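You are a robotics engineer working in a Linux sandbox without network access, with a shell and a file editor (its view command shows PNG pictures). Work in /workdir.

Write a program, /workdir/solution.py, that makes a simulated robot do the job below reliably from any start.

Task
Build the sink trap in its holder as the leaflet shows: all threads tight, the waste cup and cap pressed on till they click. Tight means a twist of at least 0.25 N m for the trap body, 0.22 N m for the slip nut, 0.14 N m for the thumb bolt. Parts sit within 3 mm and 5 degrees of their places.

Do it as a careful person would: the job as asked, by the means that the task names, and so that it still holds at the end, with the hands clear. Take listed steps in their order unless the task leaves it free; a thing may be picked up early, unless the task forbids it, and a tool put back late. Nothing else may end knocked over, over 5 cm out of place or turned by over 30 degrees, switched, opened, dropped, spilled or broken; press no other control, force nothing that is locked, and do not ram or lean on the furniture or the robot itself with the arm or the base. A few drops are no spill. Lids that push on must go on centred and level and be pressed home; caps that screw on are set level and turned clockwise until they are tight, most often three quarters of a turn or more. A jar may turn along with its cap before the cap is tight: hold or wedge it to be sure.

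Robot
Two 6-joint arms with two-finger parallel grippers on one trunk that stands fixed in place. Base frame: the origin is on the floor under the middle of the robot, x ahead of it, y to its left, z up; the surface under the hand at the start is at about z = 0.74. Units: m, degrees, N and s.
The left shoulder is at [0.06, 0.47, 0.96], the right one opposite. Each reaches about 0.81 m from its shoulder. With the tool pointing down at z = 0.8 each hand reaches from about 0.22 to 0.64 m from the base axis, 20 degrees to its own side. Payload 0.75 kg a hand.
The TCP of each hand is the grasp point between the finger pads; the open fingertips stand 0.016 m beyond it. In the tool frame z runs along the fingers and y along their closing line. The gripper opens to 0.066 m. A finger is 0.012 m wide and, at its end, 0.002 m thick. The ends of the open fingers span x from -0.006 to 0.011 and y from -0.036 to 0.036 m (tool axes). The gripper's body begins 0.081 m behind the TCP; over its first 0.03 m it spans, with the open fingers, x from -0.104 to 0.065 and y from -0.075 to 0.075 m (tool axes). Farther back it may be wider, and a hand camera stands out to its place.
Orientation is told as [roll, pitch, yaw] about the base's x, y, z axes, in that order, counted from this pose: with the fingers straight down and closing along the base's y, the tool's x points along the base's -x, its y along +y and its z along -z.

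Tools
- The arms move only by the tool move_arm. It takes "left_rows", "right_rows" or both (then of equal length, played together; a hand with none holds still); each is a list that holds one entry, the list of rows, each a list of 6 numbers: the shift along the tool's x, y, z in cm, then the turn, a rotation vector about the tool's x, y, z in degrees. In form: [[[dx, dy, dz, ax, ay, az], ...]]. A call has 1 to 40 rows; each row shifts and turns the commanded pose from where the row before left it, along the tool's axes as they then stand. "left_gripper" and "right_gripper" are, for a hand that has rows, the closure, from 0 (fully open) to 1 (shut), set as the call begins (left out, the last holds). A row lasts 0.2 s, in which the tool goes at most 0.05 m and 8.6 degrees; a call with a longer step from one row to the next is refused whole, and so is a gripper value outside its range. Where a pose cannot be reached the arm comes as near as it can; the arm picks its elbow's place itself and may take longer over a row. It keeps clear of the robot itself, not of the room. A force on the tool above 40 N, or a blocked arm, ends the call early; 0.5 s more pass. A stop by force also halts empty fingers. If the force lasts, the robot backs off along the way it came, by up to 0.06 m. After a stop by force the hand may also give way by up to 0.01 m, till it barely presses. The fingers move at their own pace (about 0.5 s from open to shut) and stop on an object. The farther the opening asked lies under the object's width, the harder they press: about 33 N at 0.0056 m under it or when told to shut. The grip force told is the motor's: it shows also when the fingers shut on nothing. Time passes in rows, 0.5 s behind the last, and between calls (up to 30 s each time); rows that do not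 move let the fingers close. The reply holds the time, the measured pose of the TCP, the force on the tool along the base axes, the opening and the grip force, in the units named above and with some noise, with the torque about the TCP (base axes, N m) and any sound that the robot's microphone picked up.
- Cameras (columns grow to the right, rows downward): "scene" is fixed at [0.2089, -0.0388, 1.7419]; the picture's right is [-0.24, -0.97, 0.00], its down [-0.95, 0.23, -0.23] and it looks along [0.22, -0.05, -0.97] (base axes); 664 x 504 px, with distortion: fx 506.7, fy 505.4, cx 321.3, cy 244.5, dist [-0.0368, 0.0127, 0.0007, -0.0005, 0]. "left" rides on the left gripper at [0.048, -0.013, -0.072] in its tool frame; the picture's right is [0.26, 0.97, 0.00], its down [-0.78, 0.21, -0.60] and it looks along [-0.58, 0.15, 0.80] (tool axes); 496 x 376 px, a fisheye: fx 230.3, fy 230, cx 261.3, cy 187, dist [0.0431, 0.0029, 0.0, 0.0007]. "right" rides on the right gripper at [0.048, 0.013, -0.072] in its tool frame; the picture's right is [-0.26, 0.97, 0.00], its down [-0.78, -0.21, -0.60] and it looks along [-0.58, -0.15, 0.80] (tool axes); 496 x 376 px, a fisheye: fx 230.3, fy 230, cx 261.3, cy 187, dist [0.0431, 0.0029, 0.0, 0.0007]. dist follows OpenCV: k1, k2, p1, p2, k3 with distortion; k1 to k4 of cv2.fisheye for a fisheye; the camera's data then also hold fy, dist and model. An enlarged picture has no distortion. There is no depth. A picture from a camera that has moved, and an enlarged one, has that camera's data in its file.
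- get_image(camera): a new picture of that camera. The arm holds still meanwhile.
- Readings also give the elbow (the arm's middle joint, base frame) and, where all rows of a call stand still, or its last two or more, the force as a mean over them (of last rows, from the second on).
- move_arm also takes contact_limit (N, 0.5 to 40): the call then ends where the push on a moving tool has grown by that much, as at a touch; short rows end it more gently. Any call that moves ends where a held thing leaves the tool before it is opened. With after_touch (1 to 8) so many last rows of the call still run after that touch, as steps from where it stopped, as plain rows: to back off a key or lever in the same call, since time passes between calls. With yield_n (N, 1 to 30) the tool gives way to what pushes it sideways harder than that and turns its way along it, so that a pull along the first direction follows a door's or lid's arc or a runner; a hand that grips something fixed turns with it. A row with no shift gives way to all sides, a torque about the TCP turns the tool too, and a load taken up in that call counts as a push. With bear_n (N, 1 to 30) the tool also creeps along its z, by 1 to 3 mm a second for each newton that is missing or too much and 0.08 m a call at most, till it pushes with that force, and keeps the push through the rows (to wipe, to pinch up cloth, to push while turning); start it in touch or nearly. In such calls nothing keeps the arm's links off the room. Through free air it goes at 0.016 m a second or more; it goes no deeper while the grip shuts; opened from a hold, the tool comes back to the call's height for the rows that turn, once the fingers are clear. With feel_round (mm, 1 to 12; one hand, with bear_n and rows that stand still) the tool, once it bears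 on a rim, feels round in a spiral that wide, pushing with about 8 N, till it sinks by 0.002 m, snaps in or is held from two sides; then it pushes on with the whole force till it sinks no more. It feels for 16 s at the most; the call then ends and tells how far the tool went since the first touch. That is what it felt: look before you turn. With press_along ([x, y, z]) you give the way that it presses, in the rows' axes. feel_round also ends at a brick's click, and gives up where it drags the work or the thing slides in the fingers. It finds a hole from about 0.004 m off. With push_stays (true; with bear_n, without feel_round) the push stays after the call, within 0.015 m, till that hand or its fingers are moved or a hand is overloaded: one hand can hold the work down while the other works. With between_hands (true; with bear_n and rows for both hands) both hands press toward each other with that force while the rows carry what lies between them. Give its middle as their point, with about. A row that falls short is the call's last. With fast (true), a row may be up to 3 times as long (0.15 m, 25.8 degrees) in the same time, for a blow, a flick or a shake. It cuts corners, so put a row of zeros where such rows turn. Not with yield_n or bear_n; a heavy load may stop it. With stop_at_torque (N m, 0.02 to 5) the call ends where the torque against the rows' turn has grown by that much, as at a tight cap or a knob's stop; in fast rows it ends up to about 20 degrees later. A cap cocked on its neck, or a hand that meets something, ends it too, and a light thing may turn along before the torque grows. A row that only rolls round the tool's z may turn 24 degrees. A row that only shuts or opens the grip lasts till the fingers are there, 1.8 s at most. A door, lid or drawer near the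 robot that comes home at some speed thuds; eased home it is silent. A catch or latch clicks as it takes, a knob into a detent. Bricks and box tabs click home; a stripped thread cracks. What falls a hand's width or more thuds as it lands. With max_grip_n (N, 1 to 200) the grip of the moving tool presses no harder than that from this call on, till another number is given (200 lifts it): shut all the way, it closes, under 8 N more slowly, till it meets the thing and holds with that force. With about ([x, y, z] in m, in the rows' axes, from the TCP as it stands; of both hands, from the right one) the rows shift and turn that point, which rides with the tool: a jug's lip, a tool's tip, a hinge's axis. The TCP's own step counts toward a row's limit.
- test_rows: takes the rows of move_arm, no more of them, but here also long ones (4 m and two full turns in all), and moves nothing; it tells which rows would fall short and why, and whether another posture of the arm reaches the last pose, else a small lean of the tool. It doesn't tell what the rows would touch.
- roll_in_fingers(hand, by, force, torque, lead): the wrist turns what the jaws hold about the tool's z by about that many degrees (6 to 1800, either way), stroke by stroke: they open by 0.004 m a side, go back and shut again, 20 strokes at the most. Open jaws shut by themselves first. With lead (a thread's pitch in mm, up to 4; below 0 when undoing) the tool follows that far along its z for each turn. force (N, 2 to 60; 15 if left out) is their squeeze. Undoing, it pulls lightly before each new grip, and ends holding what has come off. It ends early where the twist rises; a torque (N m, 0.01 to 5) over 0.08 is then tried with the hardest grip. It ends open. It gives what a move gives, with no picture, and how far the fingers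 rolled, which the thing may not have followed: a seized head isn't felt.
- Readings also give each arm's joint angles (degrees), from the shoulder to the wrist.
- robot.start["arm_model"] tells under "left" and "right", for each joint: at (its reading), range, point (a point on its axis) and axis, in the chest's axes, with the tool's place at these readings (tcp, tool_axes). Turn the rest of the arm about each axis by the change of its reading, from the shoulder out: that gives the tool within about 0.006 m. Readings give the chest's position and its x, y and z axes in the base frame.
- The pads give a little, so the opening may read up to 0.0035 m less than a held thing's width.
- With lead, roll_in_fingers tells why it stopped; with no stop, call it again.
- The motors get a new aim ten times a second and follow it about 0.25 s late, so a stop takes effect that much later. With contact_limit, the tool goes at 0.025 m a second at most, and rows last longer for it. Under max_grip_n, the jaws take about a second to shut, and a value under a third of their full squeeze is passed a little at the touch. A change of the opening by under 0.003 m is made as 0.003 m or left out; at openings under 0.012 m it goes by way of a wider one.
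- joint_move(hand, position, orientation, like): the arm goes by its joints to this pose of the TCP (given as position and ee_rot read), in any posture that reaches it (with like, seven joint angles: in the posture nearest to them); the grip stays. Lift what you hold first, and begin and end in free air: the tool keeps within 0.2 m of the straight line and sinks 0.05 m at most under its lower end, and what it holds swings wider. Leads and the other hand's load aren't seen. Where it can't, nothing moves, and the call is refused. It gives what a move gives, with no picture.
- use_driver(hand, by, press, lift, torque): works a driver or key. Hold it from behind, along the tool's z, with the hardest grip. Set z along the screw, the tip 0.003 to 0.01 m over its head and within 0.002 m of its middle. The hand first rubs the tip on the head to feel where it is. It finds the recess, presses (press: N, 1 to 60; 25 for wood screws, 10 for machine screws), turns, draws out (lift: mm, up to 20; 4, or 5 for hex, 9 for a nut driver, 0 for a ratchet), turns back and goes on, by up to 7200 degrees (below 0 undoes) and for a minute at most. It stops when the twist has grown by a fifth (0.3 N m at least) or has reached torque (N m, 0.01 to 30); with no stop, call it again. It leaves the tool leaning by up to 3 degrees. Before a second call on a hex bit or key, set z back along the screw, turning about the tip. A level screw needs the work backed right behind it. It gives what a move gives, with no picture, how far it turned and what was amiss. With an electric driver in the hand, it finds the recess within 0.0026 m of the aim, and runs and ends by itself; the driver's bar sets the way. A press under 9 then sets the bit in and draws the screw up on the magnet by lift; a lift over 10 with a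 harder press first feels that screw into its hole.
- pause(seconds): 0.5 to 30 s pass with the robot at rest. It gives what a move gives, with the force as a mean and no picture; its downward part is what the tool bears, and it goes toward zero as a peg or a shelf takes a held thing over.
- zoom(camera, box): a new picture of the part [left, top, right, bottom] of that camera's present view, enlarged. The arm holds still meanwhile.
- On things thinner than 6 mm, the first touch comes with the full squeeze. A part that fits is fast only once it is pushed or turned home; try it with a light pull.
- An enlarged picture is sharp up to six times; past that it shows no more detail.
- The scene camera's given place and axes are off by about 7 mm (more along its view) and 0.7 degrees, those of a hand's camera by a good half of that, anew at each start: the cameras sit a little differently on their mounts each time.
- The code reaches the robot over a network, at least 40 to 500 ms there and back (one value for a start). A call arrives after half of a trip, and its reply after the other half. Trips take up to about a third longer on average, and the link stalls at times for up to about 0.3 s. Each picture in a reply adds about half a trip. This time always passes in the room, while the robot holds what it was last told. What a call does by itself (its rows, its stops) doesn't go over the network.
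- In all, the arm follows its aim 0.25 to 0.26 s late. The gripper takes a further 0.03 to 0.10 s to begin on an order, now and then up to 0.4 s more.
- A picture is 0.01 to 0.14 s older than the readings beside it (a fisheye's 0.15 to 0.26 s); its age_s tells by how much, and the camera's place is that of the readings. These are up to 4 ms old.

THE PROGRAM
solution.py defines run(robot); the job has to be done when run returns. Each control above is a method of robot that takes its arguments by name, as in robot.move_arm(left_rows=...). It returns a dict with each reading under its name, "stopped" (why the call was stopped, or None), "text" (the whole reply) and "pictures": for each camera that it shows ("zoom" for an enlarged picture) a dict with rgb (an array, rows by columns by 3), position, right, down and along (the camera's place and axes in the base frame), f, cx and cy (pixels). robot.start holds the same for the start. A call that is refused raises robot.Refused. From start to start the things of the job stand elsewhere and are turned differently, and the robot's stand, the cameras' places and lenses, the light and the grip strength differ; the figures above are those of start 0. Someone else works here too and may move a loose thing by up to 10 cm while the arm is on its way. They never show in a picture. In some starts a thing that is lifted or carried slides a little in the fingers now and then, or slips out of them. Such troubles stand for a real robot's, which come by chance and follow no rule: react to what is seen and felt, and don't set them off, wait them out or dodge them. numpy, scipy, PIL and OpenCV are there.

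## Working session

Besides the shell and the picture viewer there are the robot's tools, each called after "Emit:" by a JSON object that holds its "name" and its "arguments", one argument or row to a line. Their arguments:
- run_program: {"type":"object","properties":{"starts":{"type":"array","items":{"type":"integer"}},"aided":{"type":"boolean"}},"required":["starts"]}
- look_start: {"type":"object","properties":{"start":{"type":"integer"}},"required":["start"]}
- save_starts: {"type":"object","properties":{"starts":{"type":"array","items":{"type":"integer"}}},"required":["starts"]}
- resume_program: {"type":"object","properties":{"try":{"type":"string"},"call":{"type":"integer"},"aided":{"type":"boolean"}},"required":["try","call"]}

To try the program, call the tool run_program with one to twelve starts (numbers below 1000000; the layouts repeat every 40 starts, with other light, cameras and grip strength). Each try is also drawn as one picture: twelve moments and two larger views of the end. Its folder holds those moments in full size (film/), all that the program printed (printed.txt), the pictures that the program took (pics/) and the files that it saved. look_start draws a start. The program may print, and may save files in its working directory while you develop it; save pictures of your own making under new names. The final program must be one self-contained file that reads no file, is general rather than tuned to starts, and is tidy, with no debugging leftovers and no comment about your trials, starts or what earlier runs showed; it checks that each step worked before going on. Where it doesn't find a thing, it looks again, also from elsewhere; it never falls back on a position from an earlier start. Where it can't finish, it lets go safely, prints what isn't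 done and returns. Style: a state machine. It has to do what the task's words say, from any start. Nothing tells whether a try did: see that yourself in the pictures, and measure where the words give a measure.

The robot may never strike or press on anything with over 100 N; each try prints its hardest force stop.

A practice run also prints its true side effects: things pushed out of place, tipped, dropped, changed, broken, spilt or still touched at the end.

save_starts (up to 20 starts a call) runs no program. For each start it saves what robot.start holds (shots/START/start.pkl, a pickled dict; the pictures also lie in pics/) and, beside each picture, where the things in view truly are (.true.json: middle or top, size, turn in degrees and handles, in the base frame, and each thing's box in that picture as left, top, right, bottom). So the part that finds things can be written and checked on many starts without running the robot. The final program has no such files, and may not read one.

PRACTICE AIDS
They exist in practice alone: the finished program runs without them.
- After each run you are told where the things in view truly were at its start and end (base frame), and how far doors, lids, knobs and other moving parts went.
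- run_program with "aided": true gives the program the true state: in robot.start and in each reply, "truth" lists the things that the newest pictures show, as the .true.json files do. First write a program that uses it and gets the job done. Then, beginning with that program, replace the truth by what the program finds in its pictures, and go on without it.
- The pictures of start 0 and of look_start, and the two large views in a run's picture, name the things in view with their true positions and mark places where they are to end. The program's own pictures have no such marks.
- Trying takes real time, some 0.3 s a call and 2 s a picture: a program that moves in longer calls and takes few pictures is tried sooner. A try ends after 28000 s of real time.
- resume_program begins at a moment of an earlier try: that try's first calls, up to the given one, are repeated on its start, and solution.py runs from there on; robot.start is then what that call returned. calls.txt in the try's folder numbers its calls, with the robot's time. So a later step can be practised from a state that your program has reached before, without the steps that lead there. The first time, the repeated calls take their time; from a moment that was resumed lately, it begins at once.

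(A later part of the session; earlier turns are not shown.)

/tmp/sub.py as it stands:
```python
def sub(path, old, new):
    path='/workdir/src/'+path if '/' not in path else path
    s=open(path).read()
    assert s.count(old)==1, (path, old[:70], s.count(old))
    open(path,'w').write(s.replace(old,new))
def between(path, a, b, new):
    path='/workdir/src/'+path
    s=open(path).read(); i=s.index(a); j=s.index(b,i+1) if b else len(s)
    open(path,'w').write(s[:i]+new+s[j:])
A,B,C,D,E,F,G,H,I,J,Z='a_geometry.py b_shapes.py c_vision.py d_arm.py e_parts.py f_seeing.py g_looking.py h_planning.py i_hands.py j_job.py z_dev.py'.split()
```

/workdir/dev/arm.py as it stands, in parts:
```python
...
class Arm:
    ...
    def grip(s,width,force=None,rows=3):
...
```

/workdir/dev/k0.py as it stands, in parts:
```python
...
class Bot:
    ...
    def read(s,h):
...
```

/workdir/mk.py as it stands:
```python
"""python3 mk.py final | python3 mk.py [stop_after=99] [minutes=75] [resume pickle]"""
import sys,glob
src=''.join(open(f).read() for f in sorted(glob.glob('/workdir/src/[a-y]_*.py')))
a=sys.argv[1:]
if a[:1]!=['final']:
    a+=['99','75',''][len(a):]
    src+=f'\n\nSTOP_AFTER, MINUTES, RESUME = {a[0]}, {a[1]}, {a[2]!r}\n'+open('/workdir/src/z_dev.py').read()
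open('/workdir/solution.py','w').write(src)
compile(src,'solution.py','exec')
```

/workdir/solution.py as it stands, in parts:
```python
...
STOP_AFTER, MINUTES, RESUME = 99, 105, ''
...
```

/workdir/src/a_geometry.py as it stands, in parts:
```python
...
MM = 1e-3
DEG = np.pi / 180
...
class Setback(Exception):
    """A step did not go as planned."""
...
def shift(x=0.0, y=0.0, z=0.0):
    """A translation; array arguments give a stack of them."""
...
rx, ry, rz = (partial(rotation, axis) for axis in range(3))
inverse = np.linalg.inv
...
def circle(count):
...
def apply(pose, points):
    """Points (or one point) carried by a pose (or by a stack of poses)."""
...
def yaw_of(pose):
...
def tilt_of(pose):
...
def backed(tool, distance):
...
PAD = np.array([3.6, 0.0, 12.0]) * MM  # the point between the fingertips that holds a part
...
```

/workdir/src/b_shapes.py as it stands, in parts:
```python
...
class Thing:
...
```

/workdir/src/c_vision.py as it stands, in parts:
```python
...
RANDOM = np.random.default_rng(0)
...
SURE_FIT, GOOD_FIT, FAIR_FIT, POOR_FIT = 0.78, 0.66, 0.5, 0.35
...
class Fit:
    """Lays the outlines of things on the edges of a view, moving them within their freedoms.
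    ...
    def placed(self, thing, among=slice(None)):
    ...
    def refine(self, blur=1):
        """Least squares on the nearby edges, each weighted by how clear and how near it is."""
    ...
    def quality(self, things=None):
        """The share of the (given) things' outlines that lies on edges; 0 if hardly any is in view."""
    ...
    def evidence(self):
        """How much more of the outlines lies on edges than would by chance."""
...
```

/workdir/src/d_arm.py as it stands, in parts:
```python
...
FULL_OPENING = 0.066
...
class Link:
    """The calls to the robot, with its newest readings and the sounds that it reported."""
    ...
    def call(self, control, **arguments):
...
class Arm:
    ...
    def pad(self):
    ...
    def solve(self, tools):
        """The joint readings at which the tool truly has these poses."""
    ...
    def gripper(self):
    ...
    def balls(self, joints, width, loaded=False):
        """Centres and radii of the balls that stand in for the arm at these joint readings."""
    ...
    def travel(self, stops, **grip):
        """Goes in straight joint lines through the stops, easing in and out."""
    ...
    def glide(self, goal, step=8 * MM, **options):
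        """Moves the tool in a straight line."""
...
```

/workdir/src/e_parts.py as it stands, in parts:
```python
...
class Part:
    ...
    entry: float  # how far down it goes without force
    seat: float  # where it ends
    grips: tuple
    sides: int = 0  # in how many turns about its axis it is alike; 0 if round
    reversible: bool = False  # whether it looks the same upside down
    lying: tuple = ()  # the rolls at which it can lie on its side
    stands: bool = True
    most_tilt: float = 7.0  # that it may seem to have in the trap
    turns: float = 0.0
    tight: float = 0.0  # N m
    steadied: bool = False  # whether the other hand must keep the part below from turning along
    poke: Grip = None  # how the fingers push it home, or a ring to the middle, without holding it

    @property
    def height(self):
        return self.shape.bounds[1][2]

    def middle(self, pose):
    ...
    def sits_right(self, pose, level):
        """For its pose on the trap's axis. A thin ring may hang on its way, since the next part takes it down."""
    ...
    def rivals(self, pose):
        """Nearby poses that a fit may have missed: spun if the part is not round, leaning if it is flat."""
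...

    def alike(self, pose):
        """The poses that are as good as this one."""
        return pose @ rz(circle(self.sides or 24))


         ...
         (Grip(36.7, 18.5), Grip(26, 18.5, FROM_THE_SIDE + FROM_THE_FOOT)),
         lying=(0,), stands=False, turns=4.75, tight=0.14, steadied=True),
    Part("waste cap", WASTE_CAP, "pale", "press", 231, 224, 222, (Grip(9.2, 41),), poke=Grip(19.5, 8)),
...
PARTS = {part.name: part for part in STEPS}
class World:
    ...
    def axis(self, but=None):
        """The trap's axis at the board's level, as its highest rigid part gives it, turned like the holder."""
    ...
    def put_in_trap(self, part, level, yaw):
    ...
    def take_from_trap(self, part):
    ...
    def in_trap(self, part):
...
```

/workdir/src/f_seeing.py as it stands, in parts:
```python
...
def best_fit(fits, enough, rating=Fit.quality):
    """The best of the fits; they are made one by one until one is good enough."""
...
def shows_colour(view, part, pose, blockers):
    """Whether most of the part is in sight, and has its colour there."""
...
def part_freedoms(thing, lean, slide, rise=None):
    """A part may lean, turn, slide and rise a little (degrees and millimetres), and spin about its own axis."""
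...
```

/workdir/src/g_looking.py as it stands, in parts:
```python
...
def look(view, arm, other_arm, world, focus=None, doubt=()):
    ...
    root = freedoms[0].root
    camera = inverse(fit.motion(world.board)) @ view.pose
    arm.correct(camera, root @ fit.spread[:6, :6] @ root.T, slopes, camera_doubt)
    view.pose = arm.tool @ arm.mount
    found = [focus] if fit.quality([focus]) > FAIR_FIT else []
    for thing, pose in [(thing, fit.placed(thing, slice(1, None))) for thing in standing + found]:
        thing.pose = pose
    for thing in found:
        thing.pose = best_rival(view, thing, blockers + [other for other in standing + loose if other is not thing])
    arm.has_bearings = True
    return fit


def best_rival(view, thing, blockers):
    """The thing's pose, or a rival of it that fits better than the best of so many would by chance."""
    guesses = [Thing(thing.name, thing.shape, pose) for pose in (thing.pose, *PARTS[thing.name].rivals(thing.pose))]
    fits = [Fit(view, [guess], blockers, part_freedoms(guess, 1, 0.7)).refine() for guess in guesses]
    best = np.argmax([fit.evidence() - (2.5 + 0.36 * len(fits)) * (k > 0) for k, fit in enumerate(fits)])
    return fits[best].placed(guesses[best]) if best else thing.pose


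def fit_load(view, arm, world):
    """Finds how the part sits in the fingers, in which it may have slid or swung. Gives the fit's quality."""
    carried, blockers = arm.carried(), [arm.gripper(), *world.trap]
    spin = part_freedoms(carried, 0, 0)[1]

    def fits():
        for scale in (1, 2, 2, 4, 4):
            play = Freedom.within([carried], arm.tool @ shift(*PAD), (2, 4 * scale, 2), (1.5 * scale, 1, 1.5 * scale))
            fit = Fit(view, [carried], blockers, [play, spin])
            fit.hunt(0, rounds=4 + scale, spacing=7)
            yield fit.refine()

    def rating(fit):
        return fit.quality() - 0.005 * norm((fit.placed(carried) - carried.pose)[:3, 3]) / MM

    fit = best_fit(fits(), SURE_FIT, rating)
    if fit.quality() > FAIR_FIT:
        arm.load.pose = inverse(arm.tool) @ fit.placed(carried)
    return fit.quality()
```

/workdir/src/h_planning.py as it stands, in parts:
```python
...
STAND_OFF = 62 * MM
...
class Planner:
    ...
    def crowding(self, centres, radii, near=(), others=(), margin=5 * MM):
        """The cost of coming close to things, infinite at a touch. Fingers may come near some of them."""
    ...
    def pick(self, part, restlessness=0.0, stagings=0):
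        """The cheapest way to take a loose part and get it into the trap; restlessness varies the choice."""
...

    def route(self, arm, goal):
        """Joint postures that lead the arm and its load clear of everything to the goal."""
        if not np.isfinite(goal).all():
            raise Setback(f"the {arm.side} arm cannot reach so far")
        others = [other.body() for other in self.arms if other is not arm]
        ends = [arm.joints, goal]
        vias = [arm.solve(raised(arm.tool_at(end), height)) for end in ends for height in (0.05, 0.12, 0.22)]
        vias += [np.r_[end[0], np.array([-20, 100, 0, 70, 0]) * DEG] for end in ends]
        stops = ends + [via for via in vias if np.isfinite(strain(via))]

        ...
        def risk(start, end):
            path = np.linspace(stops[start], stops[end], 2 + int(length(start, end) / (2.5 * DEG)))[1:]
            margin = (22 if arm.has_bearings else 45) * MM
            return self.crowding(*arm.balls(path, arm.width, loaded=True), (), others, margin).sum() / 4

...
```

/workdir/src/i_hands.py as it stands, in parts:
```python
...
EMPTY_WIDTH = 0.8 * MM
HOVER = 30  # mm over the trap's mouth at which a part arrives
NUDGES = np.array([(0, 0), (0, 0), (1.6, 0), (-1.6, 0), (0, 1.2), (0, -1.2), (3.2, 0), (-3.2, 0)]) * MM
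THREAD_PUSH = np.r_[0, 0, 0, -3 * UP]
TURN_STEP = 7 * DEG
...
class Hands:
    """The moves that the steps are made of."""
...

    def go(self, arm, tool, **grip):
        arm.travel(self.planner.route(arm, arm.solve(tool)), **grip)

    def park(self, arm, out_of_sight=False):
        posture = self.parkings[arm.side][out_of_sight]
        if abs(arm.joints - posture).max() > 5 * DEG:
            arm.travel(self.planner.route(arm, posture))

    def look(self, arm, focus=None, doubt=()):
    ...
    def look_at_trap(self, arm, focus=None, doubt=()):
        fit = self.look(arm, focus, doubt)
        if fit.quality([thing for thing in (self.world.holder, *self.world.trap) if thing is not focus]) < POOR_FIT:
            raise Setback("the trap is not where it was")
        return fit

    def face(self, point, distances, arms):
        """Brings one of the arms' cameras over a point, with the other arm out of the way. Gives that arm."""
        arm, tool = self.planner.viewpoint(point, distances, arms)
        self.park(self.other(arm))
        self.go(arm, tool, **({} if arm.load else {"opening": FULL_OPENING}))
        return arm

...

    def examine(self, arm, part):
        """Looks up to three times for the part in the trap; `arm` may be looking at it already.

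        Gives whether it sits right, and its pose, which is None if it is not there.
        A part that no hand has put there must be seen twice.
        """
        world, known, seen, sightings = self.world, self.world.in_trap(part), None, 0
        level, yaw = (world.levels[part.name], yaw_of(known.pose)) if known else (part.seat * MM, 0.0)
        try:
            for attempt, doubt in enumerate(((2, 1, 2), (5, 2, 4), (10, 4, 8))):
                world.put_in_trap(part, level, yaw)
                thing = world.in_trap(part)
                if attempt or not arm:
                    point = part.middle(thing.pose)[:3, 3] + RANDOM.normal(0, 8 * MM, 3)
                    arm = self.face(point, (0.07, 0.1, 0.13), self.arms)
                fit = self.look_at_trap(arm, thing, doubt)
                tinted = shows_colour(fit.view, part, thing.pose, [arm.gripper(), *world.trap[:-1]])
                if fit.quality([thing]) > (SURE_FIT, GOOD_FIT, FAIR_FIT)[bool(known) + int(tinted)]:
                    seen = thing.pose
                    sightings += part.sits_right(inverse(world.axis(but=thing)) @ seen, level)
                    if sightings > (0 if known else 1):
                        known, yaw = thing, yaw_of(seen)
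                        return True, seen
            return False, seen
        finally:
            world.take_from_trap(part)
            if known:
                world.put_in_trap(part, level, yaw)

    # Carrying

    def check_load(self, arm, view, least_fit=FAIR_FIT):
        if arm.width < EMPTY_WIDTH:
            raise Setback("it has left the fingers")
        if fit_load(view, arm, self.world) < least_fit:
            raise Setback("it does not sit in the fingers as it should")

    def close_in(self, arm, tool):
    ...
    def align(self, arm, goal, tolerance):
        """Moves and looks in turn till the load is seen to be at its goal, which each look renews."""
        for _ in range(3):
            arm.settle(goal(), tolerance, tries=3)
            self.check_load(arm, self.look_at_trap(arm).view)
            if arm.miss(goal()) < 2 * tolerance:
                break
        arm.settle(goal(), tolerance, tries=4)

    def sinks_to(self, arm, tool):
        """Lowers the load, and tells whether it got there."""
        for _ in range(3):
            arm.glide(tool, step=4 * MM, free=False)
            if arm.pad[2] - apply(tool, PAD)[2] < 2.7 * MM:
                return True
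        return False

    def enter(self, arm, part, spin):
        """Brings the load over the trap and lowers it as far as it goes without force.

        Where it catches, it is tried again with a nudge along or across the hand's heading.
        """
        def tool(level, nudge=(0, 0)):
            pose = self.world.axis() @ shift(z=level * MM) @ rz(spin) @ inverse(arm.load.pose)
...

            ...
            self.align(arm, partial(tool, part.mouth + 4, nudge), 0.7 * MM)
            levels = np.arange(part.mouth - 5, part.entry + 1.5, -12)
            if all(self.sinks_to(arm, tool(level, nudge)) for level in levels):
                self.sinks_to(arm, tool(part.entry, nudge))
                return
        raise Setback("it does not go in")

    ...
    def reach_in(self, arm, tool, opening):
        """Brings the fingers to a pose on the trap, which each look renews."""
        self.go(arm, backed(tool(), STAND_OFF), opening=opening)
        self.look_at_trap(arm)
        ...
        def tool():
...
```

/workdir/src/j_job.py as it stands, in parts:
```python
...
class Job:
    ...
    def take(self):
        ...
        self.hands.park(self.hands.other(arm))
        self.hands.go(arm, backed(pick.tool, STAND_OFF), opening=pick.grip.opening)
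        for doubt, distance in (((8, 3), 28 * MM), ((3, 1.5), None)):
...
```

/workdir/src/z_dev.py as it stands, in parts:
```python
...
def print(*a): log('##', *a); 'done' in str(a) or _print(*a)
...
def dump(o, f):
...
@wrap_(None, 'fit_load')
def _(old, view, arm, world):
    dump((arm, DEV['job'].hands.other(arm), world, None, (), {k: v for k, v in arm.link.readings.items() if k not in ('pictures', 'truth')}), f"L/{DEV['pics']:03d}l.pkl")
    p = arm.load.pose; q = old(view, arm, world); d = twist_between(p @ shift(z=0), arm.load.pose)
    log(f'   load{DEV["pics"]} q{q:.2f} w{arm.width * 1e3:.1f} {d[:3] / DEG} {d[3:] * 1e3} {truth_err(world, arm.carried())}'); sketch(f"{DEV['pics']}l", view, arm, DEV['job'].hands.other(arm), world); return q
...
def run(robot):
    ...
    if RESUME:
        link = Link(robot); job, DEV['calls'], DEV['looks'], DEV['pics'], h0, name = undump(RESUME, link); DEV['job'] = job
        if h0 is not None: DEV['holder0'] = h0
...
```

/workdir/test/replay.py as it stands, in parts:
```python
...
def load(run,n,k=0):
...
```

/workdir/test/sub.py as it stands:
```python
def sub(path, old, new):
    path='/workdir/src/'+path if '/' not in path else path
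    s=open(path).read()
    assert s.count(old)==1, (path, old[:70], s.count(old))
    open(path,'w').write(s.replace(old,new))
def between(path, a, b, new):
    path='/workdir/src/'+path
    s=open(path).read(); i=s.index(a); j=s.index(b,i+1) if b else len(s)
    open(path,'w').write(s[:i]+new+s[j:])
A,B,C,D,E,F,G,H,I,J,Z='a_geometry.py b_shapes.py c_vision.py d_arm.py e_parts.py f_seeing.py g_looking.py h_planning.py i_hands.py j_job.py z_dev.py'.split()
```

```bash
cd /workdir; cp -r src /tmp/src_042; python3 - <<'EOF'
exec(open('test/sub.py').read())
# 1 route width
sub(I,'''    def go(self, arm, tool, **grip):
        arm.travel(self.planner.route(arm, arm.solve(tool)), **grip)
''','''    def go(self, arm, tool, opening=None):
        arm.travel(self.planner.route(arm, arm.solve(tool), max(arm.width, opening or 0)), opening=opening)
''')
sub(I,'arm.travel(self.planner.route(arm, posture))','arm.travel(self.planner.route(arm, posture, arm.width))')
sub(I,'self.go(arm, tool, **({} if arm.load else {"opening": FULL_OPENING}))','self.go(arm, tool, None if arm.load else FULL_OPENING)')
sub(I,'self.go(arm, backed(tool(), STAND_OFF), opening=opening)','self.go(arm, backed(tool(), STAND_OFF), opening)')
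sub(J,'self.hands.go(arm, backed(pick.tool, STAND_OFF), opening=pick.grip.opening)','self.hands.go(arm, backed(pick.tool, STAND_OFF), pick.grip.opening)')
sub(H,'''    def route(self, arm, goal):
        """Joint postures that lead the arm and its load clear of everything to the goal."""''','''    def route(self, arm, goal, width):
        """Joint postures that lead the arm, its load and its fingers at this width clear of everything to the goal."""''')
sub(H,'''            margin = (22 if arm.has_bearings else 45) * MM
            return self.crowding(*arm.balls(path, arm.width, loaded=True), (), others, margin).sum() / 4''','''            margin = (35 if arm.has_bearings else 45) * MM
            return self.crowding(*arm.balls(path, width, loaded=True), (), others, margin).sum() / 4''')
# 2 final sink
sub(I,'''    def sinks_to(self, arm, tool):
        """Lowers the load, and tells whether it got there."""
        for _ in range(3):
            arm.glide(tool, step=4 * MM, free=False)
            if arm.pad[2] - apply(tool, PAD)[2] < 2.7 * MM:
                return True
        return False
''','''    def sinks_to(self, arm, tool, within=SINKING_PLAY):
        """Lowers the load, and tells whether it got there, give or take some millimetres."""
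        for _ in range(3):
            arm.glide(tool, step=4 * MM, free=False)
            short = (arm.pad[2] - apply(tool, PAD)[2]) / MM
            if short < SINKING_PLAY:
                break
        return short < within
''')
sub(I,'''            levels = np.arange(part.mouth - 5, part.entry + 1.5, -12)
            if all(self.sinks_to(arm, tool(level, nudge)) for level in levels):
                self.sinks_to(arm, tool(part.entry, nudge))
                return
''','''            levels = np.arange(part.mouth - 5, part.entry + 1.5, -12)
            if (all(self.sinks_to(arm, tool(level, nudge)) for level in levels)
                    and self.sinks_to(arm, tool(part.entry, nudge), max((part.mouth - part.entry) / 2, 4.5))):
                return
''')
sub(I,'''HOVER = 30  # mm over the trap's mouth at which a part arrives
''','''HOVER = 30  # mm over the trap's mouth at which a part arrives
SINKING_PLAY = 2.7  # mm by which the sticking joints may leave a free hand too high
''')
# 3 load drift
sub(I,'''    def check_load(self, arm, view, least_fit=FAIR_FIT):
        if arm.width < EMPTY_WIDTH:
            raise Setback("it has left the fingers")
        if fit_load(view, arm, self.world) < least_fit:''','''    def check_load(self, arm, view, least_fit=FAIR_FIT, lead=0.0):
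        if arm.width < EMPTY_WIDTH:
            raise Setback("it has left the fingers")
        if fit_load(view, arm, self.world, lead) < least_fit:''')
sub(I,'self.check_load(arm, self.look_at_trap(arm).view)','self.check_load(arm, self.look_at_trap(arm).view, lead=PARTS[arm.load.name].sliding_lead)')
sub(F,'''def fit_load(view, arm, world):
    """Finds how the part sits in the fingers, in which it may have slid or swung. Gives the fit's quality."""''','''def fit_load(view, arm, world, lead=0.0):
    """Finds how the part sits in the fingers, in which it may have slid or swung. Gives the fit's quality.

    With a lead, a new pose has to have that much more evidence than the old one.
    """''')
sub(F,'''    fit = best_fit(fits(), SURE_FIT, rating)
    if fit.quality() > FAIR_FIT:
''','''    fit = best_fit(fits(), SURE_FIT, rating)
    if lead:
        unmoved = Fit(view, [carried], blockers, [spin]).refine()
        fit = fit if fit.evidence() > unmoved.evidence() + lead else unmoved
    if fit.quality() > FAIR_FIT:
''')
sub(E,'''    turns: float = 0.0
''','''    sliding_lead: float = 0.0  # the evidence that it takes to believe that it slid, if little of it shows in the hand
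    toppled: tuple = ()  # the height of its middle and its lean where it can fall over within the trap
    turns: float = 0.0
''')
sub(E,'lying=(0,), stands=False, turns=4.75','lying=(0,), stands=False, sliding_lead=7, toppled=(215, 54), turns=4.75')
sub(E,'''    def alike(self, pose):''','''    def toppled_poses(self, axis):
        height, lean = self.toppled
        return axis @ rz(circle(18)) @ shift(3 * MM, 0, height * MM) @ ry(lean * DEG) @ shift(z=-self.height / 2)

    def alike(self, pose):''')
# 4 examine
sub(F,'''        thing.pose = best_rival(view, thing, blockers + [other for other in standing + loose if other is not thing])
''','''        rivals, others = PARTS[thing.name].rivals(thing.pose), [one for one in standing + loose if one is not thing]
        thing.pose = best_rival(view, thing, rivals, blockers + others, (1, 0.7), lead=2.9 + 0.36 * len(rivals))
''')
between(F,'def best_rival(','def fit_load(','''def best_rival(view, thing, rivals, blockers, play, lead):
    """The thing's pose, or the best of its rivals if that one leads by more evidence than chance would give it."""
    guesses = [Thing(thing.name, thing.shape, pose) for pose in (thing.pose, *rivals)]
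    fits = [Fit(view, [guess], blockers, part_freedoms(guess, *play)).refine() for guess in guesses]
    best = np.argmax([fit.evidence() - lead * (k > 0) for k, fit in enumerate(fits)])
    return fits[best].placed(guesses[best]) if best else thing.pose


''')
between(I,'    def examine(self','    # Carrying','''    def sighting(self, arm, thing, doubt, expected):
        """The pose in which a look shows the trap's newest part, or None."""
        world, part = self.world, PARTS[thing.name]
        fit, blockers = self.look_at_trap(arm, thing, doubt), [arm.gripper(), *world.trap[:-1]]
        if part.toppled:
            pose = best_rival(fit.view, thing, part.toppled_poses(world.axis(but=thing)), blockers, (3, 1.5), lead=3)
            if pose is not thing.pose and shows_colour(fit.view, part, pose, blockers):
                return pose
        tinted = shows_colour(fit.view, part, thing.pose, blockers)
        return thing.pose if fit.quality([thing]) > (SURE_FIT, GOOD_FIT, FAIR_FIT)[expected + int(tinted)] else None

    def examine(self, arm, part):
        """Looks up to three times for the part in the trap; `arm` may be looking at it already.

        Gives whether most looks show it to sit right, and its pose, which is None if it is not there.
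        A part that no hand has put there takes one look more.
        """
        world, known, right, wrong = self.world, self.world.in_trap(part), [], []
        level, yaw = (world.levels[part.name], yaw_of(known.pose)) if known else (part.seat * MM, 0.0)
        try:
            for attempt, doubt in enumerate(((2, 1, 2), (5, 2, 4), (10, 4, 8))):
                world.put_in_trap(part, level, yaw)
                thing = world.in_trap(part)
                if attempt or not arm:
                    point = part.middle(thing.pose)[:3, 3] + RANDOM.normal(0, 8 * MM, 3)
                    arm = self.face(point, (0.07, 0.1, 0.13), self.arms)
                pose = self.sighting(arm, thing, doubt, expected=bool(known))
                if pose is not None:
                    (right if part.sits_right(inverse(world.axis(but=thing)) @ pose, level) else wrong).append(pose)
                if len(right) > len(wrong) + (not known):
                    known, yaw = thing, yaw_of(pose)
                    return True, pose
            return False, [None, *right, *wrong][-1]
        finally:
            world.take_from_trap(part)
            if known:
                world.put_in_trap(part, level, yaw)

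''')
# 5 toppled trap
sub(I,'''        fit = self.look(arm, focus, doubt)
        if fit.quality([thing for thing in (self.world.holder, *self.world.trap) if thing is not focus]) < POOR_FIT:
''','''        fit = self.look(arm, focus, doubt)
        built = [thing for thing in self.world.trap if thing is not focus]
        if fit.quality([self.world.holder, *built]) < POOR_FIT or (len(built) > 2 and fit.quality(built) < FAIR_FIT):
''')
sub(Z,'''def _(old, view, arm, world):
    dump(''','''def _(old, view, arm, world, lead=0.0):
    dump(''')
sub(Z,'q = old(view, arm, world);','q = old(view, arm, world, lead);')
EOF
python3 mk.py final && python3 test/lint.py; grep -n "route(\|\.go(" src/*.py; cat test/common.py
```

```text
unused local moments in gravity_torques
unused local z in distance
unused local radial in distance
unused local strength in edge_map
unused local things in quality
unused local but in obstacles
unused local but in axis
unused local part in take_from_trap
unused local area in find_parts
unused local blockers in find_parts
unused local any_way in find_parts
unused local view in best_rival
unused local blockers in best_rival
unused local cheapest in put_down
unused local height in put_down
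unused local pose in holding
unused local costs in sweep
unused local aimed in viewpoint
unused local elsewhere in unplaced
unused globals []
unused methods []
unknown attrs ['sliding_lead']
src/h_planning.py:217:    def route(self, arm, goal, width):
src/i_hands.py:46:        arm.travel(self.planner.route(arm, arm.solve(tool), max(arm.width, opening or 0)), opening=opening)
src/i_hands.py:51:            arm.travel(self.planner.route(arm, posture, arm.width))
src/i_hands.py:73:        self.go(arm, tool, None if arm.load else FULL_OPENING)
src/i_hands.py:156:        self.go(arm, raised(rest, 35 * MM) @ inverse(arm.load.pose))
src/i_hands.py:193:        self.go(arm, tool(part.mouth + HOVER))
src/i_hands.py:219:        self.go(arm, backed(tool(), STAND_OFF), opening)
src/j_job.py:109:        self.hands.go(arm, backed(pick.tool, STAND_OFF), pick.grip.opening)
import sys,time,pickle,glob,os
os.environ['OMP_NUM_THREADS']='1'
mods=sorted(f for f in glob.glob('/workdir/src/[a-y]_*.py') if 'collect' not in f)
for f in mods: exec(compile(open(f).read(),f,'exec'))
cv2.setNumThreads(1)
np.set_printoptions(precision=2,suppress=True,linewidth=200)
TRUTH=pickle.load(open('/workdir/T.pkl','rb'))
def draw(view,things,blockers=(),im=None):
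    im=view.rgb.copy() if im is None else im
    P,_,o=outline(view,list(things),list(blockers),4)
    for u,i in zip(view.pixels(P),o): cv2.circle(im,tuple(int(round(x*16)) for x in u),12,[(0,255,0),(255,0,255),(255,255,0)][i%3],-1,cv2.LINE_AA,4)
    return imTraceback (most recent call last):
  File "<stdin>", line 57, in <module>
  File "<string>", line 4, in sub
AssertionError: ('/workdir/src/f_seeing.py', 'def fit_load(view, arm, world):\n    """Finds how the part sits in the ', 0)
```

```bash
cd /workdir; python3 - <<'EOF'
exec(open('test/sub.py').read())
sub(G,'''def fit_load(view, arm, world):
    """Finds how the part sits in the fingers, in which it may have slid or swung. Gives the fit's quality."""''','''def fit_load(view, arm, world, lead=0.0):
    """Finds how the part sits in the fingers, in which it may have slid or swung. Gives the fit's quality.

    With a lead, a new pose has to have that much more evidence than the old one.
    """''')
sub(G,'''    fit = best_fit(fits(), SURE_FIT, rating)
    if fit.quality() > FAIR_FIT:
''','''    fit = best_fit(fits(), SURE_FIT, rating)
    if lead:
        unmoved = Fit(view, [carried], blockers, [spin]).refine()
        fit = fit if fit.evidence() > unmoved.evidence() + lead else unmoved
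    if fit.quality() > FAIR_FIT:
''')
sub(E,'''    turns: float = 0.0
''','''    sliding_lead: float = 0.0  # the evidence that it takes to believe that it slid, if little of it shows in the hand
    toppled: tuple = ()  # the height of its middle and its lean where it can fall over within the trap
    turns: float = 0.0
''')
sub(E,'lying=(0,), stands=False, turns=4.75','lying=(0,), stands=False, sliding_lead=7, toppled=(215, 54), turns=4.75')
sub(E,'''    def alike(self, pose):''','''    def toppled_poses(self, axis):
        height, lean = self.toppled
        return axis @ rz(circle(18)) @ shift(3 * MM, 0, height * MM) @ ry(lean * DEG) @ shift(z=-self.height / 2)

    def alike(self, pose):''')
# 4 examine
sub(G,'''        thing.pose = best_rival(view, thing, blockers + [other for other in standing + loose if other is not thing])
''','''        rivals, others = PARTS[thing.name].rivals(thing.pose), [one for one in standing + loose if one is not thing]
        thing.pose = best_rival(view, thing, rivals, blockers + others, (1, 0.7), lead=2.9 + 0.36 * len(rivals))
''')
between(G,'def best_rival(','def fit_load(','''def best_rival(view, thing, rivals, blockers, play, lead):
    """The thing's pose, or the best of its rivals if that one leads by more evidence than chance would give it."""
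    guesses = [Thing(thing.name, thing.shape, pose) for pose in (thing.pose, *rivals)]
    fits = [Fit(view, [guess], blockers, part_freedoms(guess, *play)).refine() for guess in guesses]
    best = np.argmax([fit.evidence() - lead * (k > 0) for k, fit in enumerate(fits)])
    return fits[best].placed(guesses[best]) if best else thing.pose


''')
between(I,'    def examine(self','    # Carrying','''    def sighting(self, arm, thing, doubt, expected):
        """The pose in which a look shows the trap's newest part, or None."""
        world, part = self.world, PARTS[thing.name]
        fit, blockers = self.look_at_trap(arm, thing, doubt), [arm.gripper(), *world.trap[:-1]]
        if part.toppled:
            pose = best_rival(fit.view, thing, part.toppled_poses(world.axis(but=thing)), blockers, (3, 1.5), lead=3)
            if pose is not thing.pose and shows_colour(fit.view, part, pose, blockers):
                return pose
        tinted = shows_colour(fit.view, part, thing.pose, blockers)
        return thing.pose if fit.quality([thing]) > (SURE_FIT, GOOD_FIT, FAIR_FIT)[expected + int(tinted)] else None

    def examine(self, arm, part):
        """Looks up to three times for the part in the trap; `arm` may be looking at it already.

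        Gives whether most looks show it to sit right, and its pose, which is None if it is not there.
        A part that no hand has put there takes one look more.
        """
        world, known, right, wrong = self.world, self.world.in_trap(part), [], []
        level, yaw = (world.levels[part.name], yaw_of(known.pose)) if known else (part.seat * MM, 0.0)
        try:
            for attempt, doubt in enumerate(((2, 1, 2), (5, 2, 4), (10, 4, 8))):
                world.put_in_trap(part, level, yaw)
                thing = world.in_trap(part)
                if attempt or not arm:
                    point = part.middle(thing.pose)[:3, 3] + RANDOM.normal(0, 8 * MM, 3)
                    arm = self.face(point, (0.07, 0.1, 0.13), self.arms)
                pose = self.sighting(arm, thing, doubt, expected=bool(known))
                if pose is not None:
                    (right if part.sits_right(inverse(world.axis(but=thing)) @ pose, level) else wrong).append(pose)
                if len(right) > len(wrong) + (not known):
                    known, yaw = thing, yaw_of(pose)
                    return True, pose
            return False, [None, *right, *wrong][-1]
        finally:
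            world.take_from_trap(part)
            if known:
                world.put_in_trap(part, level, yaw)

''')
# 5 toppled trap
sub(I,'''        fit = self.look(arm, focus, doubt)
        if fit.quality([thing for thing in (self.world.holder, *self.world.trap) if thing is not focus]) < POOR_FIT:
''','''        fit = self.look(arm, focus, doubt)
        built = [thing for thing in self.world.trap if thing is not focus]
        if fit.quality([self.world.holder, *built]) < POOR_FIT or (len(built) > 2 and fit.quality(built) < FAIR_FIT):
''')
sub(Z,'''def _(old, view, arm, world):
    dump(''','''def _(old, view, arm, world, lead=0.0):
    dump(''')
sub(Z,'q = old(view, arm, world);','q = old(view, arm, world, lead);')
EOF
python3 mk.py final && python3 test/lint.py | tail -4
cat > test/sight.py <<'EOF'
exec(open('/workdir/test/replay.py').read())
import re, multiprocessing as mp
def one(a):
    run,n,line=a
    arm,other,world,focus,doubt=load(run,n)
    h=Hands.__new__(Hands); h.world=world; h.arms=[arm,other]
    try: pose=h.sighting(arm,focus,doubt,True)
    except Setback as e: return f'{run} {n} {e}'
    if pose is None: return f'{run} {n} None  | {line[-40:]}'
    p=inverse(world.axis(but=focus))@pose
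    return f'{run} {n} {p[:3,3]*1e3} tilt {tilt_of(p)/DEG:.0f} | {line[-40:]}'
jobs=[]
for f in sorted(glob.glob(f'/workdir/runs/{sys.argv[1]}*/out.txt')):
    for m in re.finditer(r'^inspect \[thumb bolt\] call.*?(?=^[a-z_]+ \[)',open(f).read(),re.S|re.M):
        for l in m.group(0).split('\n'):
            if l.startswith('  look') and 'focus' in l: jobs.append((f.split('/')[3],int(re.match(r'\s*look(\d+)',l)[1]),l))
with mp.Pool(2) as P:
    for r in P.imap(one,jobs): print(r)
EOF
timeout 550 python3 test/sight.py 042_
```

```text
unused local elsewhere in unplaced
unused globals []
unused methods []
unknown attrs []
042_start217 96 [  0.1    0.17 193.59] tilt 1 | .2] 1° err[ 0.5  0.2 -0.3] tilt 1/0 0.2s
042_start217 110 [ -0.02  -0.28 189.47] tilt 1 | .4] 1° err[-0.4  0.1  0.8] tilt 1/0 0.5s
042_start251 96 [  0.16  -0.01 193.46] tilt 1 | .1] 1° err[-0.3  0.1 -0. ] tilt 1/0 0.4s
042_start251 112 [  0.07   0.28 189.14] tilt 1 | .3] 1° err[ 0.9 -0.3  0.5] tilt 1/0 0.4s
042_start253 105 [ -0.09  -0.06 194.18] tilt 1 | .4] 1° err[ 0.4 -0.1  0.5] tilt 1/0 0.3s
042_start253 122 [  0.26  -0.3  189.27] tilt 1 | . ] 1° err[-0.2  0.3  0.6] tilt 1/0 0.4s
042_start259 107 [  0.06  -0.18 194.15] tilt 0 | .3] 1° err[-0.6 -0.6  0.6] tilt 0/0 0.3s
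042_start259 121 [  0.02  -0.32 189.14] tilt 0 | .5] 1° err[-2.   0.1  0.6] tilt 0/0 0.4s
042_start261 103 [ 10.28  -8.87 202.19] tilt 52 | 5] 2° err[ 0.8 -0.6 -1.6] tilt 1/54 0.5s
042_start261 109 [  1.91 -14.93 202.08] tilt 53 | 6] 0° err[-0.  -0.6  0.5] tilt 0/54 0.4s
042_start261 115 [  0.17  -0.94 194.73] tilt 1 | 4] 1° err[-3.7 -1.8  0.3] tilt 1/53 0.5s
042_start261 121 [ -1.69 -14.99 202.38] tilt 54 | 3] 1° err[-1.1  0.3  1.2] tilt 1/55 0.5s
042_start261 127 [  0.09   0.26 194.24] tilt 1 | 2] 2° err[-2.9 -0.2  1.1] tilt 1/54 0.4s
042_start261 133 [ -0.19   0.22 194.99] tilt 1 | 4] 1° err[-2.4  0.5  1.3] tilt 1/54 0.5s
042_start261 139 [  0.24  -0.16 195.  ] tilt 0 | 5] 1° err[-2.3 -0.3  1.4] tilt 1/54 0.4s
042_start261 145 [ -6.22 -13.18 202.44] tilt 53 | 2] 1° err[-2.5 -1.6 -1.3] tilt 1/54 0.6s
042_start261 151 [ -5.33 -13.9  202.57] tilt 55 | 2] 1° err[-3.4 -0.2  1.1] tilt 1/54 0.4s
042_start261 157 [ 12.01   6.04 201.87] tilt 51 | 5] 1° err[-3.1  0.1  1.4] tilt 1/54 0.3s
042_start270 108 [  0.02   0.14 194.88] tilt 0 | .7] 2° err[-1.   0.3  0.6] tilt 1/0 0.3s
042_start270 126 [ -0.    -0.   189.45] tilt 0 | .3] 1° err[ 0.1 -0.2  0.6] tilt 0/0 0.4s
042_start272 89 [ -0.09  -0.1  194.25] tilt 1 | .4] 1° err[-0.1 -0.1  0.6] tilt 0/0 0.3s
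042_start272 108 [ -0.34  -0.11 189.28] tilt 1 | .3] 1° err[-0.5 -0.3  0.5] tilt 1/0 0.3s
042_start274 102 [ -0.58   0.17 193.3 ] tilt 1 | .7] 1° err[-0.5  0.9 -0.7] tilt 1/0 0.2s
042_start274 118 [ -0.09   0.31 189.1 ] tilt 1 | .2] 0° err[-1.4  0.6  0.4] tilt 1/0 0.4s
042_start275 156 the trap is not where it was
042_start275 157 the trap is not where it was
042_start275 160 the trap is not where it was
042_start275 161 the trap is not where it was
042_start275 164 the trap is not where it was
042_start275 165 the trap is not where it was
042_start275 168 the trap is not where it was
042_start275 169 the trap is not where it was
042_start275 170 the trap is not where it was
042_start275 173 the trap is not where it was
042_start275 174 the trap is not where it was
042_start275 177 the trap is not where it was
042_start277 106 [ -0.15   0.08 193.99] tilt 0 | .1] 0° err[-0.3 -0.7  0.3] tilt 0/0 0.3s
042_start277 122 [  0.01   0.36 189.01] tilt 1 | .3] 1° err[-0.8 -0.1  0.4] tilt 1/0 0.3s
042_start278 135 [ -0.     0.15 194.2 ] tilt 1 | .3] 2° err[ 0.1 -0.6  0.5] tilt 0/0 0.6s
042_start278 150 [ -0.1   -0.03 189.75] tilt 1 | .3] 1° err[-0.5 -0.2  0.9] tilt 0/0 0.5s
042_start279 110 [  0.53   0.13 193.29] tilt 1 | .5] 1° err[-0.8 -1.2 -0.4] tilt 1/0 0.3s
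042_start279 124 [  0.11  -0.08 189.05] tilt 0 | .3] 2° err[-1.1  0.2  0.3] tilt 0/0 0.4s
```

```bash
cd /workdir; ls runs/042_start261/L/job57*; python3 mk.py 99 25 /workdir/runs/042_start261/L/job571.pkl
```

```text
runs/042_start261/L/job571.pkl
runs/042_start261/L/job572.pkl
```

Emit:
{"name": "resume_program", "arguments": {
  "try": "042_start261",
  "call": 571,
  "aided": true
}}

```text
start 261: the program ran to its end; ended at 1240 s after 2 calls; force stops 0; side effects: none; picture: runs/043_start261/film.png
truly, at the start (base frame, m): sediment cup middle [0.553, 0.11, 0.776], turned -90.0 degrees; sealing ring middle [0.458, 0.11, 0.757], turned -90.0 degrees; dip tube middle [0.367, 0.243, 0.795], turned 51.0 degrees; red washer middle [0.323, -0.068, 0.75], turned -124.0 degrees; sealing ring middle [0.458, -0.14, 0.757], turned -90.0 degrees; waste strainer middle [0.567, -0.221, 0.756], turned -22.0 degrees; trap body middle [0.547, 0.215, 0.776], turned 8.0 degrees; slip nut middle [0.319, 0.076, 0.756], turned -153.0 degrees; waste cup middle [0.553, -0.14, 0.768], turned -90.0 degrees; thumb bolt middle [0.352, 0.164, 0.758], turned 8.0 degrees; waste cap middle [0.373, -0.204, 0.755], turned -56.0 degrees; blue work board middle [0.468, -0.015, 0.751], turned -90.0 degrees; trap holder middle [0.503, -0.015, 0.762], turned -90.0 degrees
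truly, at the end (base frame, m): sediment cup middle [0.503, -0.015, 0.786], turned -92.0 degrees; sealing ring middle [0.503, -0.015, 0.804], turned -149.0 degrees; dip tube middle [0.503, -0.016, 0.886], turned 132.0 degrees; red washer middle [0.503, -0.015, 0.877], turned 118.0 degrees; sealing ring middle [0.502, -0.016, 0.959], turned -7.0 degrees; waste strainer middle [0.503, -0.015, 0.955], turned 75.0 degrees; trap body middle [0.488, -0.015, 0.84], turned -92.0 degrees; slip nut middle [0.503, -0.015, 0.875], turned 130.0 degrees; waste cup middle [0.503, -0.016, 0.94], turned -124.0 degrees; thumb bolt middle [0.503, -0.014, 0.963], turned 123.0 degrees; waste cap middle [0.373, -0.204, 0.755], turned -56.0 degrees
thumb bolt: 'left'
thumb bolt: 'scene'
thumb bolt: 'scene'
thumb bolt: 'scene'
thumb bolt: 'scene'
thumb bolt: 'scene'
thumb bolt: 'scene'
thumb bolt: 'scene'
thumb bolt: 'scene'
thumb bolt: 'scene'
```

Emit:
{"name": "save_starts", "arguments": {
  "starts": [261]
}}

```text
shots/261: start.pkl, pics/000_scene.true.json, pics/000_right.true.json, pics/000_left.true.json
```

```bash
cd /workdir; python3 - <<'EOF'
exec(open('test/sub.py').read())
sub(Z,'''        link = Link(robot); job,''','''        class Proxy:
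            start = {**robot.start, 'pictures': pickle.load(open('/workdir/shots/%s/start.pkl' % RESUME.split('_start')[1].split('/')[0], 'rb'))['pictures']}
            def __getattr__(s, n): return getattr(robot, n)
        link = Link(Proxy()); job,''')
EOF
ls shots/261; python3 mk.py 99 25 /workdir/runs/042_start261/L/job571.pkl
```

```text
pics
start.pkl
```

Emit:
{"name": "resume_program", "arguments": {
  "try": "042_start261",
  "call": 571,
  "aided": true
}}

```text
start 261: the program ran to its end; ended at 1747 s after 248 calls; force stops 0; side effects: none; picture: runs/045_start261/film.png
truly, at the start (base frame, m): sediment cup middle [0.553, 0.11, 0.776], turned -90.0 degrees; sealing ring middle [0.458, 0.11, 0.757], turned -90.0 degrees; dip tube middle [0.367, 0.243, 0.795], turned 51.0 degrees; red washer middle [0.323, -0.068, 0.75], turned -124.0 degrees; sealing ring middle [0.458, -0.14, 0.757], turned -90.0 degrees; waste strainer middle [0.567, -0.221, 0.756], turned -22.0 degrees; trap body middle [0.547, 0.215, 0.776], turned 8.0 degrees; slip nut middle [0.319, 0.076, 0.756], turned -153.0 degrees; waste cup middle [0.553, -0.14, 0.768], turned -90.0 degrees; thumb bolt middle [0.352, 0.164, 0.758], turned 8.0 degrees; waste cap middle [0.373, -0.204, 0.755], turned -56.0 degrees; blue work board middle [0.468, -0.015, 0.751], turned -90.0 degrees; trap holder middle [0.503, -0.015, 0.762], turned -90.0 degrees
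truly, at the end (base frame, m): sediment cup middle [0.503, -0.014, 0.786], turned -90.0 degrees; sealing ring middle [0.503, -0.014, 0.804], turned -147.0 degrees; dip tube middle [0.504, -0.014, 0.886], turned 126.0 degrees; red washer middle [0.503, -0.014, 0.877], turned 120.0 degrees; sealing ring middle [0.503, -0.014, 0.959], turned -13.0 degrees; waste strainer middle [0.504, -0.014, 0.955], turned 68.0 degrees; trap body middle [0.488, -0.014, 0.84], turned -90.0 degrees; slip nut middle [0.503, -0.014, 0.875], turned 132.0 degrees; waste cup middle [0.504, -0.014, 0.94], turned -129.0 degrees; thumb bolt middle [0.504, -0.014, 0.958], turned 69.0 degrees; waste cap middle [0.373, -0.204, 0.755], turned -56.0 degrees; trap holder middle [0.503, -0.015, 0.762], turned -90.0 degrees; blue work board middle [0.468, -0.015, 0.751], turned -90.0 degrees; sink trap leaflet middle [0.752, -0.07, 0.873], turned -93.0 degrees
thumb bolt: it is not seen to sit right
thumb bolt: no hand can take it from where it lies
thumb bolt: it is not seen to sit right
```

```bash
cd /workdir; grep -v "glide#\|stroke#" runs/045_start261/out.txt | cut -c1-170 | head -120
```

```text
inspect [thumb bolt] call 571 t1230.5 real 0 cpu 0
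  look103 l q0.83 st0.84 d0.3° [-0.3 -0.4  0.2] focus0.62 [ 1.1  0.8 -1.7] 2° err[ 0.6 -0.8 -1.7] tilt 0/54 0.3s
  sits False [ 10.3  -8.8 202.2] level 193.9 tilt 51.9
    travel#573 l 1 to[-48.  22.  77.   6.  37.  -6.] off[-0.1 -0.  -0.4  0.2  0.5 -0.2]
  look104 l q0.87 st0.86 d0.2° [ 0.4 -0.6 -0.7] focus0.75 [-0.9 -0.9  0.8] 4° err[ 0.5 -1.3  0.7] tilt 4/54 0.4s
  sits True [ -0.9  -0.8 194.4] level 193.9 tilt 3.7
    travel#575 l 1 to[  9.  -9. 106.  -2.  73.  10.] off[ 0.1 -0.2 -0.2 -0.2  0.2  0.4]
    travel#576 r 1 to[47. 28. 61. -2. 60.  6.] off[ 0.3  0.3  0.  -0.4 -0.1  0.4]
  look105 r q0.87 st0.86 d0.1° [ 0.1 -0.3 -0.1] focus0.71 [ 0.2 -1.3 -4. ] 2° err[-0.1 -2.7 -3.8] tilt 2/54 0.2s
  sits False [ 10.7  -9.2 202. ] level 193.9 tilt 52.7
## thumb bolt: it is not seen to sit right
recover [thumb bolt] call 577 t1251.6 real 31 cpu 2
survey [thumb bolt] call 577 t1251.6 real 31 cpu 2
    travel#578 r 1 to[ -9.  -9. 106.   2.  73. -10.] off[-0.3 -0.1 -0.1  0.1 -0.3 -0. ]
    thumb bolt err[-2.5  0.1  0. ] tilt 53/54
    waste cap err[-0.2  0.1 -0.1] tilt 0/0
plan [thumb bolt] call 587 t1258.1 real 54 cpu 5
## thumb bolt: no hand can take it from where it lies
recover [thumb bolt] call 587 t1258.1 real 56 cpu 7
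survey [thumb bolt] call 587 t1258.1 real 56 cpu 7
    thumb bolt MISSING
    waste cap err[-0.2  0.1 -0.1] tilt 0/0
plan [thumb bolt] call 596 t1258.1 real 75 cpu 10
inspect [thumb bolt] call 596 t1258.1 real 75 cpu 10
    travel#597 r 1 to[46. 28. 60. -2. 61.  6.] off[ 0.3 -0.4  0.4 -0.   0.3  0.4]
  look106 r q0.87 st0.87 d0.0° [ 0.2  0.1 -0.2] focus0.73 [-0.4 -0.6  0.7] 1° err[ 0.2 -1.7 -4.1] tilt 1/54 0.2s
  sits False [  9.9  -9.6 201.7] level 189.2 tilt 51.5
    travel#599 r 1 to[ 51.  27.  64. -13.  61.  29.] off[-0.2 -0.   0.1  0.  -0.  -0.1]
  look107 r q0.86 st0.86 d0.1° [ 0.2 -0.4  0.2] focus0.76 [-0.8  0.2  0.3] 1° err[-0.5 -1.4 -4.2] tilt 1/54 0.2s
  sits False [ 10.7  -9.9 202.8] level 189.2 tilt 54.8
    travel#601 r 1 to[46. 30. 61. -1. 58.  6.] off[-0.   0.3 -0.2 -0.1  0.1 -0.1]
  look108 r q0.86 st0.86 d0.1° [-0.1  0.2  0. ] focus0.68 [-0.1 -0.8 -1.6] 3° err[ 0.5 -2.7 -6. ] tilt 3/54 0.2s
  sits False [ 11.8  -9.7 202.8] level 189.2 tilt 54.1
## thumb bolt: it is not seen to sit right
recover [thumb bolt] call 602 t1287.5 real 98 cpu 11
survey [thumb bolt] call 602 t1287.5 real 98 cpu 11
    travel#603 r 1 to[ -9.  -9. 106.   2.  73. -10.] off[-0.4  0.1 -0.2  0.2 -0.2 -0.5]
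    thumb bolt err[-1.3 -0.2  0.4] tilt 54/54
    waste cap err[-0.2  0.1 -0.1] tilt 0/0
plan [thumb bolt] call 612 t1294.0 real 119 cpu 14
  pick right 60 cost 4.0 at [514.5 -32.5 951.1] tilt 54 
take [thumb bolt] call 612 t1294.0 real 119 cpu 14
    travel#613 r 1 to[ 46.  35.  46.   3.  74. -73.] off[ 0.4 -0.2  0.   0.   0.2  0.3]
  look109 r q0.87 st0.86 d0.3° [-0.7 -0.3 -0.7] focus0.83 [ 1.4 -0.4  0.5] 2° err[ 0.4 -0.1  0.7] tilt 55/54 0.2s
  look110 r q0.87 st0.86 d0.1° [ 0.   0.3  0.3] focus0.86 [ 0.  -0.6  0.4] 2° err[ 0.4 -0.3  0.8] tilt 56/54 0.2s
    squeeze#622 w18.6 gf32.5
   load111 q0.87 w18.6 [-0.5 -1.9  0.4] [-0.1 -0.4  0.3] err[-0.1  0.   0.8] tilt 54/54
insert [thumb bolt] call 624 t1325.2 real 183 cpu 15
    travel#625 r 2 to[ 54.  26.  78. -53.  35.  68.] off[-0.1  0.1 -0.  -0.2  0.1  0.4]
  look112 r q0.81 st0.79 d0.3° [ 0.5  0.   0.9] top err[-0.4  0.  -0.5] tilt 0/0 0.2s
   load112 q0.89 w18.6 [ 0.  0.  0.] [ 0.  0. -0.] err[-0.  -0.2  0.2] tilt 0/1
  look113 r q0.84 st0.84 d0.0° [ 0.4 -0.3  0.4] top err[-0.4 -0.7 -0.3] tilt 1/0 0.2s
   load113 q0.88 w18.6 [ 0. -0.  0.] [ 0.  0. -0.] err[-0.1 -0.2  0.2] tilt 0/0
  look114 r q0.84 st0.83 d0.1° [ 0.1  0.2 -0.1] top err[ 0.  -0.8 -0.2] tilt 0/0 0.2s
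   load114 q0.88 w18.6 [ 0.  0.  0.] [ 0. -0.  0.] err[-0.1  0.1  0.6] tilt 1/0
    push#636 3 pad[ -1.4  -1.6 233. ] F[ 0.7  1.1  0.8] w18.6
inspect [thumb bolt] call 639 t1357.5 real 258 cpu 16
  look115 r q0.88 st0.87 d0.2° [ 1.  -1.   0.2] focus0.87 [-0.1  0.8  0.6] 1° err[-0.8  0.3  0.8] tilt 1/0 0.3s
  sits True [ -0.2  -0.2 194.5] level 193.9 tilt 0.4
screw [thumb bolt] call 640 t1357.5 real 260 cpu 16
    travel#641 r 1 to[ -9.  -9. 106.   2.  73. -10.] off[-0.1  0.2 -0.6  0.4  0.2 -0.7]
    travel#642 l 1 to[-28.  36.  78. -76.  57. -76.] off[-0.1 -0.   0.4 -0.2  0.   0. ]
  look116 l q0.86 st0.87 d0.5° [-1.8 -0.5 -0.9] top err[-0.1  0.7  0. ] tilt 0/0 0.2s
  look117 l q0.86 st0.86 d0.1° [-0.3  0.   0. ] top err[-0.4  0.8  0. ] tilt 0/0 0.2s
    squeeze#648 w55.7 gf32.9
  sweep right 44 0 start 95 span 80 cost 5.4
    travel#649 r 1 to[ 31.  38.  47.  39.  76. -62.] off[ 0.1 -0.4  0.   0.   0.3 -0.1]
  look118 r q0.87 st0.87 d0.3° [-1.6  2.  -1.2] top err[ 1.   0.1  0.3] tilt 0/0 0.2s
  look119 r q0.87 st0.87 d0.0° [-0.2 -0.   0.1] top err[ 0.9 -0.4  0.5] tilt 0/0 0.1s
  look120 r q0.86 st0.85 d0.0° [ 0.1 -0.2  0.1] focus0.86 [-0.1 -0.   0.3] 1° err[ 0.8 -0.5  0.8] tilt 0/0 0.2s
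    squeeze#672 w18.6 gf21.7
    squeeze#677 w18.6 gf21.9
  look121 r q0.87 st0.86 d0.0° [-0.3 -0.  -0.2] focus0.85 [ 0.3  0.8  0.3] 1° err[ 0.  -0.6  0.4] tilt 0/0 0.2s
    squeeze#683 w18.6 gf21.2
    squeeze#688 w18.6 gf22.0
  look122 r q0.87 st0.87 d0.0° [ 0.  -0.2  0.2] focus0.88 [ 0.1  0.1  0.3] 3° err[ 0.1 -0.4  1. ] tilt 0/0 0.2s
    squeeze#694 w18.6 gf21.6
    squeeze#700 w18.6 gf22.1
  look123 r q0.87 st0.87 d0.0° [-0.1 -0.   0.1] focus0.86 [ 0.  -0.1  0.2] 3° err[ 0.1 -0.5  0.5] tilt 0/0 0.2s
    squeeze#707 w18.6 gf21.6
    squeeze#711 w18.6 gf22.1
  look124 r q0.87 st0.86 d0.1° [ 0.1 -0.   0. ] focus0.85 [ 0.1  0.1  0.3] 2° err[ 0.1 -1.3  1. ] tilt 0/0 0.2s
    squeeze#716 w18.6 gf21.8
    squeeze#720 w18.6 gf22.3
  look125 r q0.86 st0.86 d0.1° [-0.2 -0.2 -0.3] focus0.86 [-0.1 -0.   0.4] 2° err[-0.  -0.3  0.7] tilt 0/0 0.3s
    squeeze#725 w18.6 gf20.4
    squeeze#731 w18.6 gf21.7
  look126 r q0.86 st0.86 d0.1° [ 0.2  0.2 -0.2] focus0.84 [-0.1 -0.2  0.4] 1° err[-0.1 -1.4  0.3] tilt 0/0 0.2s
    squeeze#736 w18.6 gf22.4
    squeeze#741 w18.6 gf20.8
  look127 r q0.87 st0.86 d0.1° [-0.3 -0.2  0. ] focus0.85 [-0.  -0.1  0.3] 1° err[-0.1 -0.6  0.8] tilt 0/0 0.2s
    squeeze#747 w18.6 gf21.1
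    squeeze#752 w18.6 gf21.4
  look128 r q0.86 st0.86 d0.1° [ 0.   0.1  0.3] focus0.84 [-0.4 -0.3  0.2] 2° err[ 0.4 -0.9  0.2] tilt 0/0 0.2s
    squeeze#759 w18.6 gf22.2
    squeeze#763 w18.6 gf21.4
  look129 r q0.86 st0.86 d0.0° [-0.1 -0.   0.1] focus0.86 [-0.1  0.   0.3] 0° err[ 0.4 -0.9  0.8] tilt 0/0 0.2s
    squeeze#768 w18.6 gf21.3
    squeeze#773 w18.6 gf21.3
  look130 r q0.86 st0.86 d0.0° [-0.  -0.  -0.2] focus0.85 [ 0.1  0.1  0.4] 2° err[-0.4 -0.7  0.3] tilt 0/0 0.2s
    squeeze#779 w18.6 gf33.3
    squeeze#794 w18.2 gf33.1
  look131 r q0.86 st0.86 d0.1° [ 0.3  0.2  0.2] focus0.86 [-0.3 -0.1  0.2] 1° err[ 0.4 -0.8  1. ] tilt 0/0 0.3s
    squeeze#811 w18.2 gf33.0
DEV STOP
```

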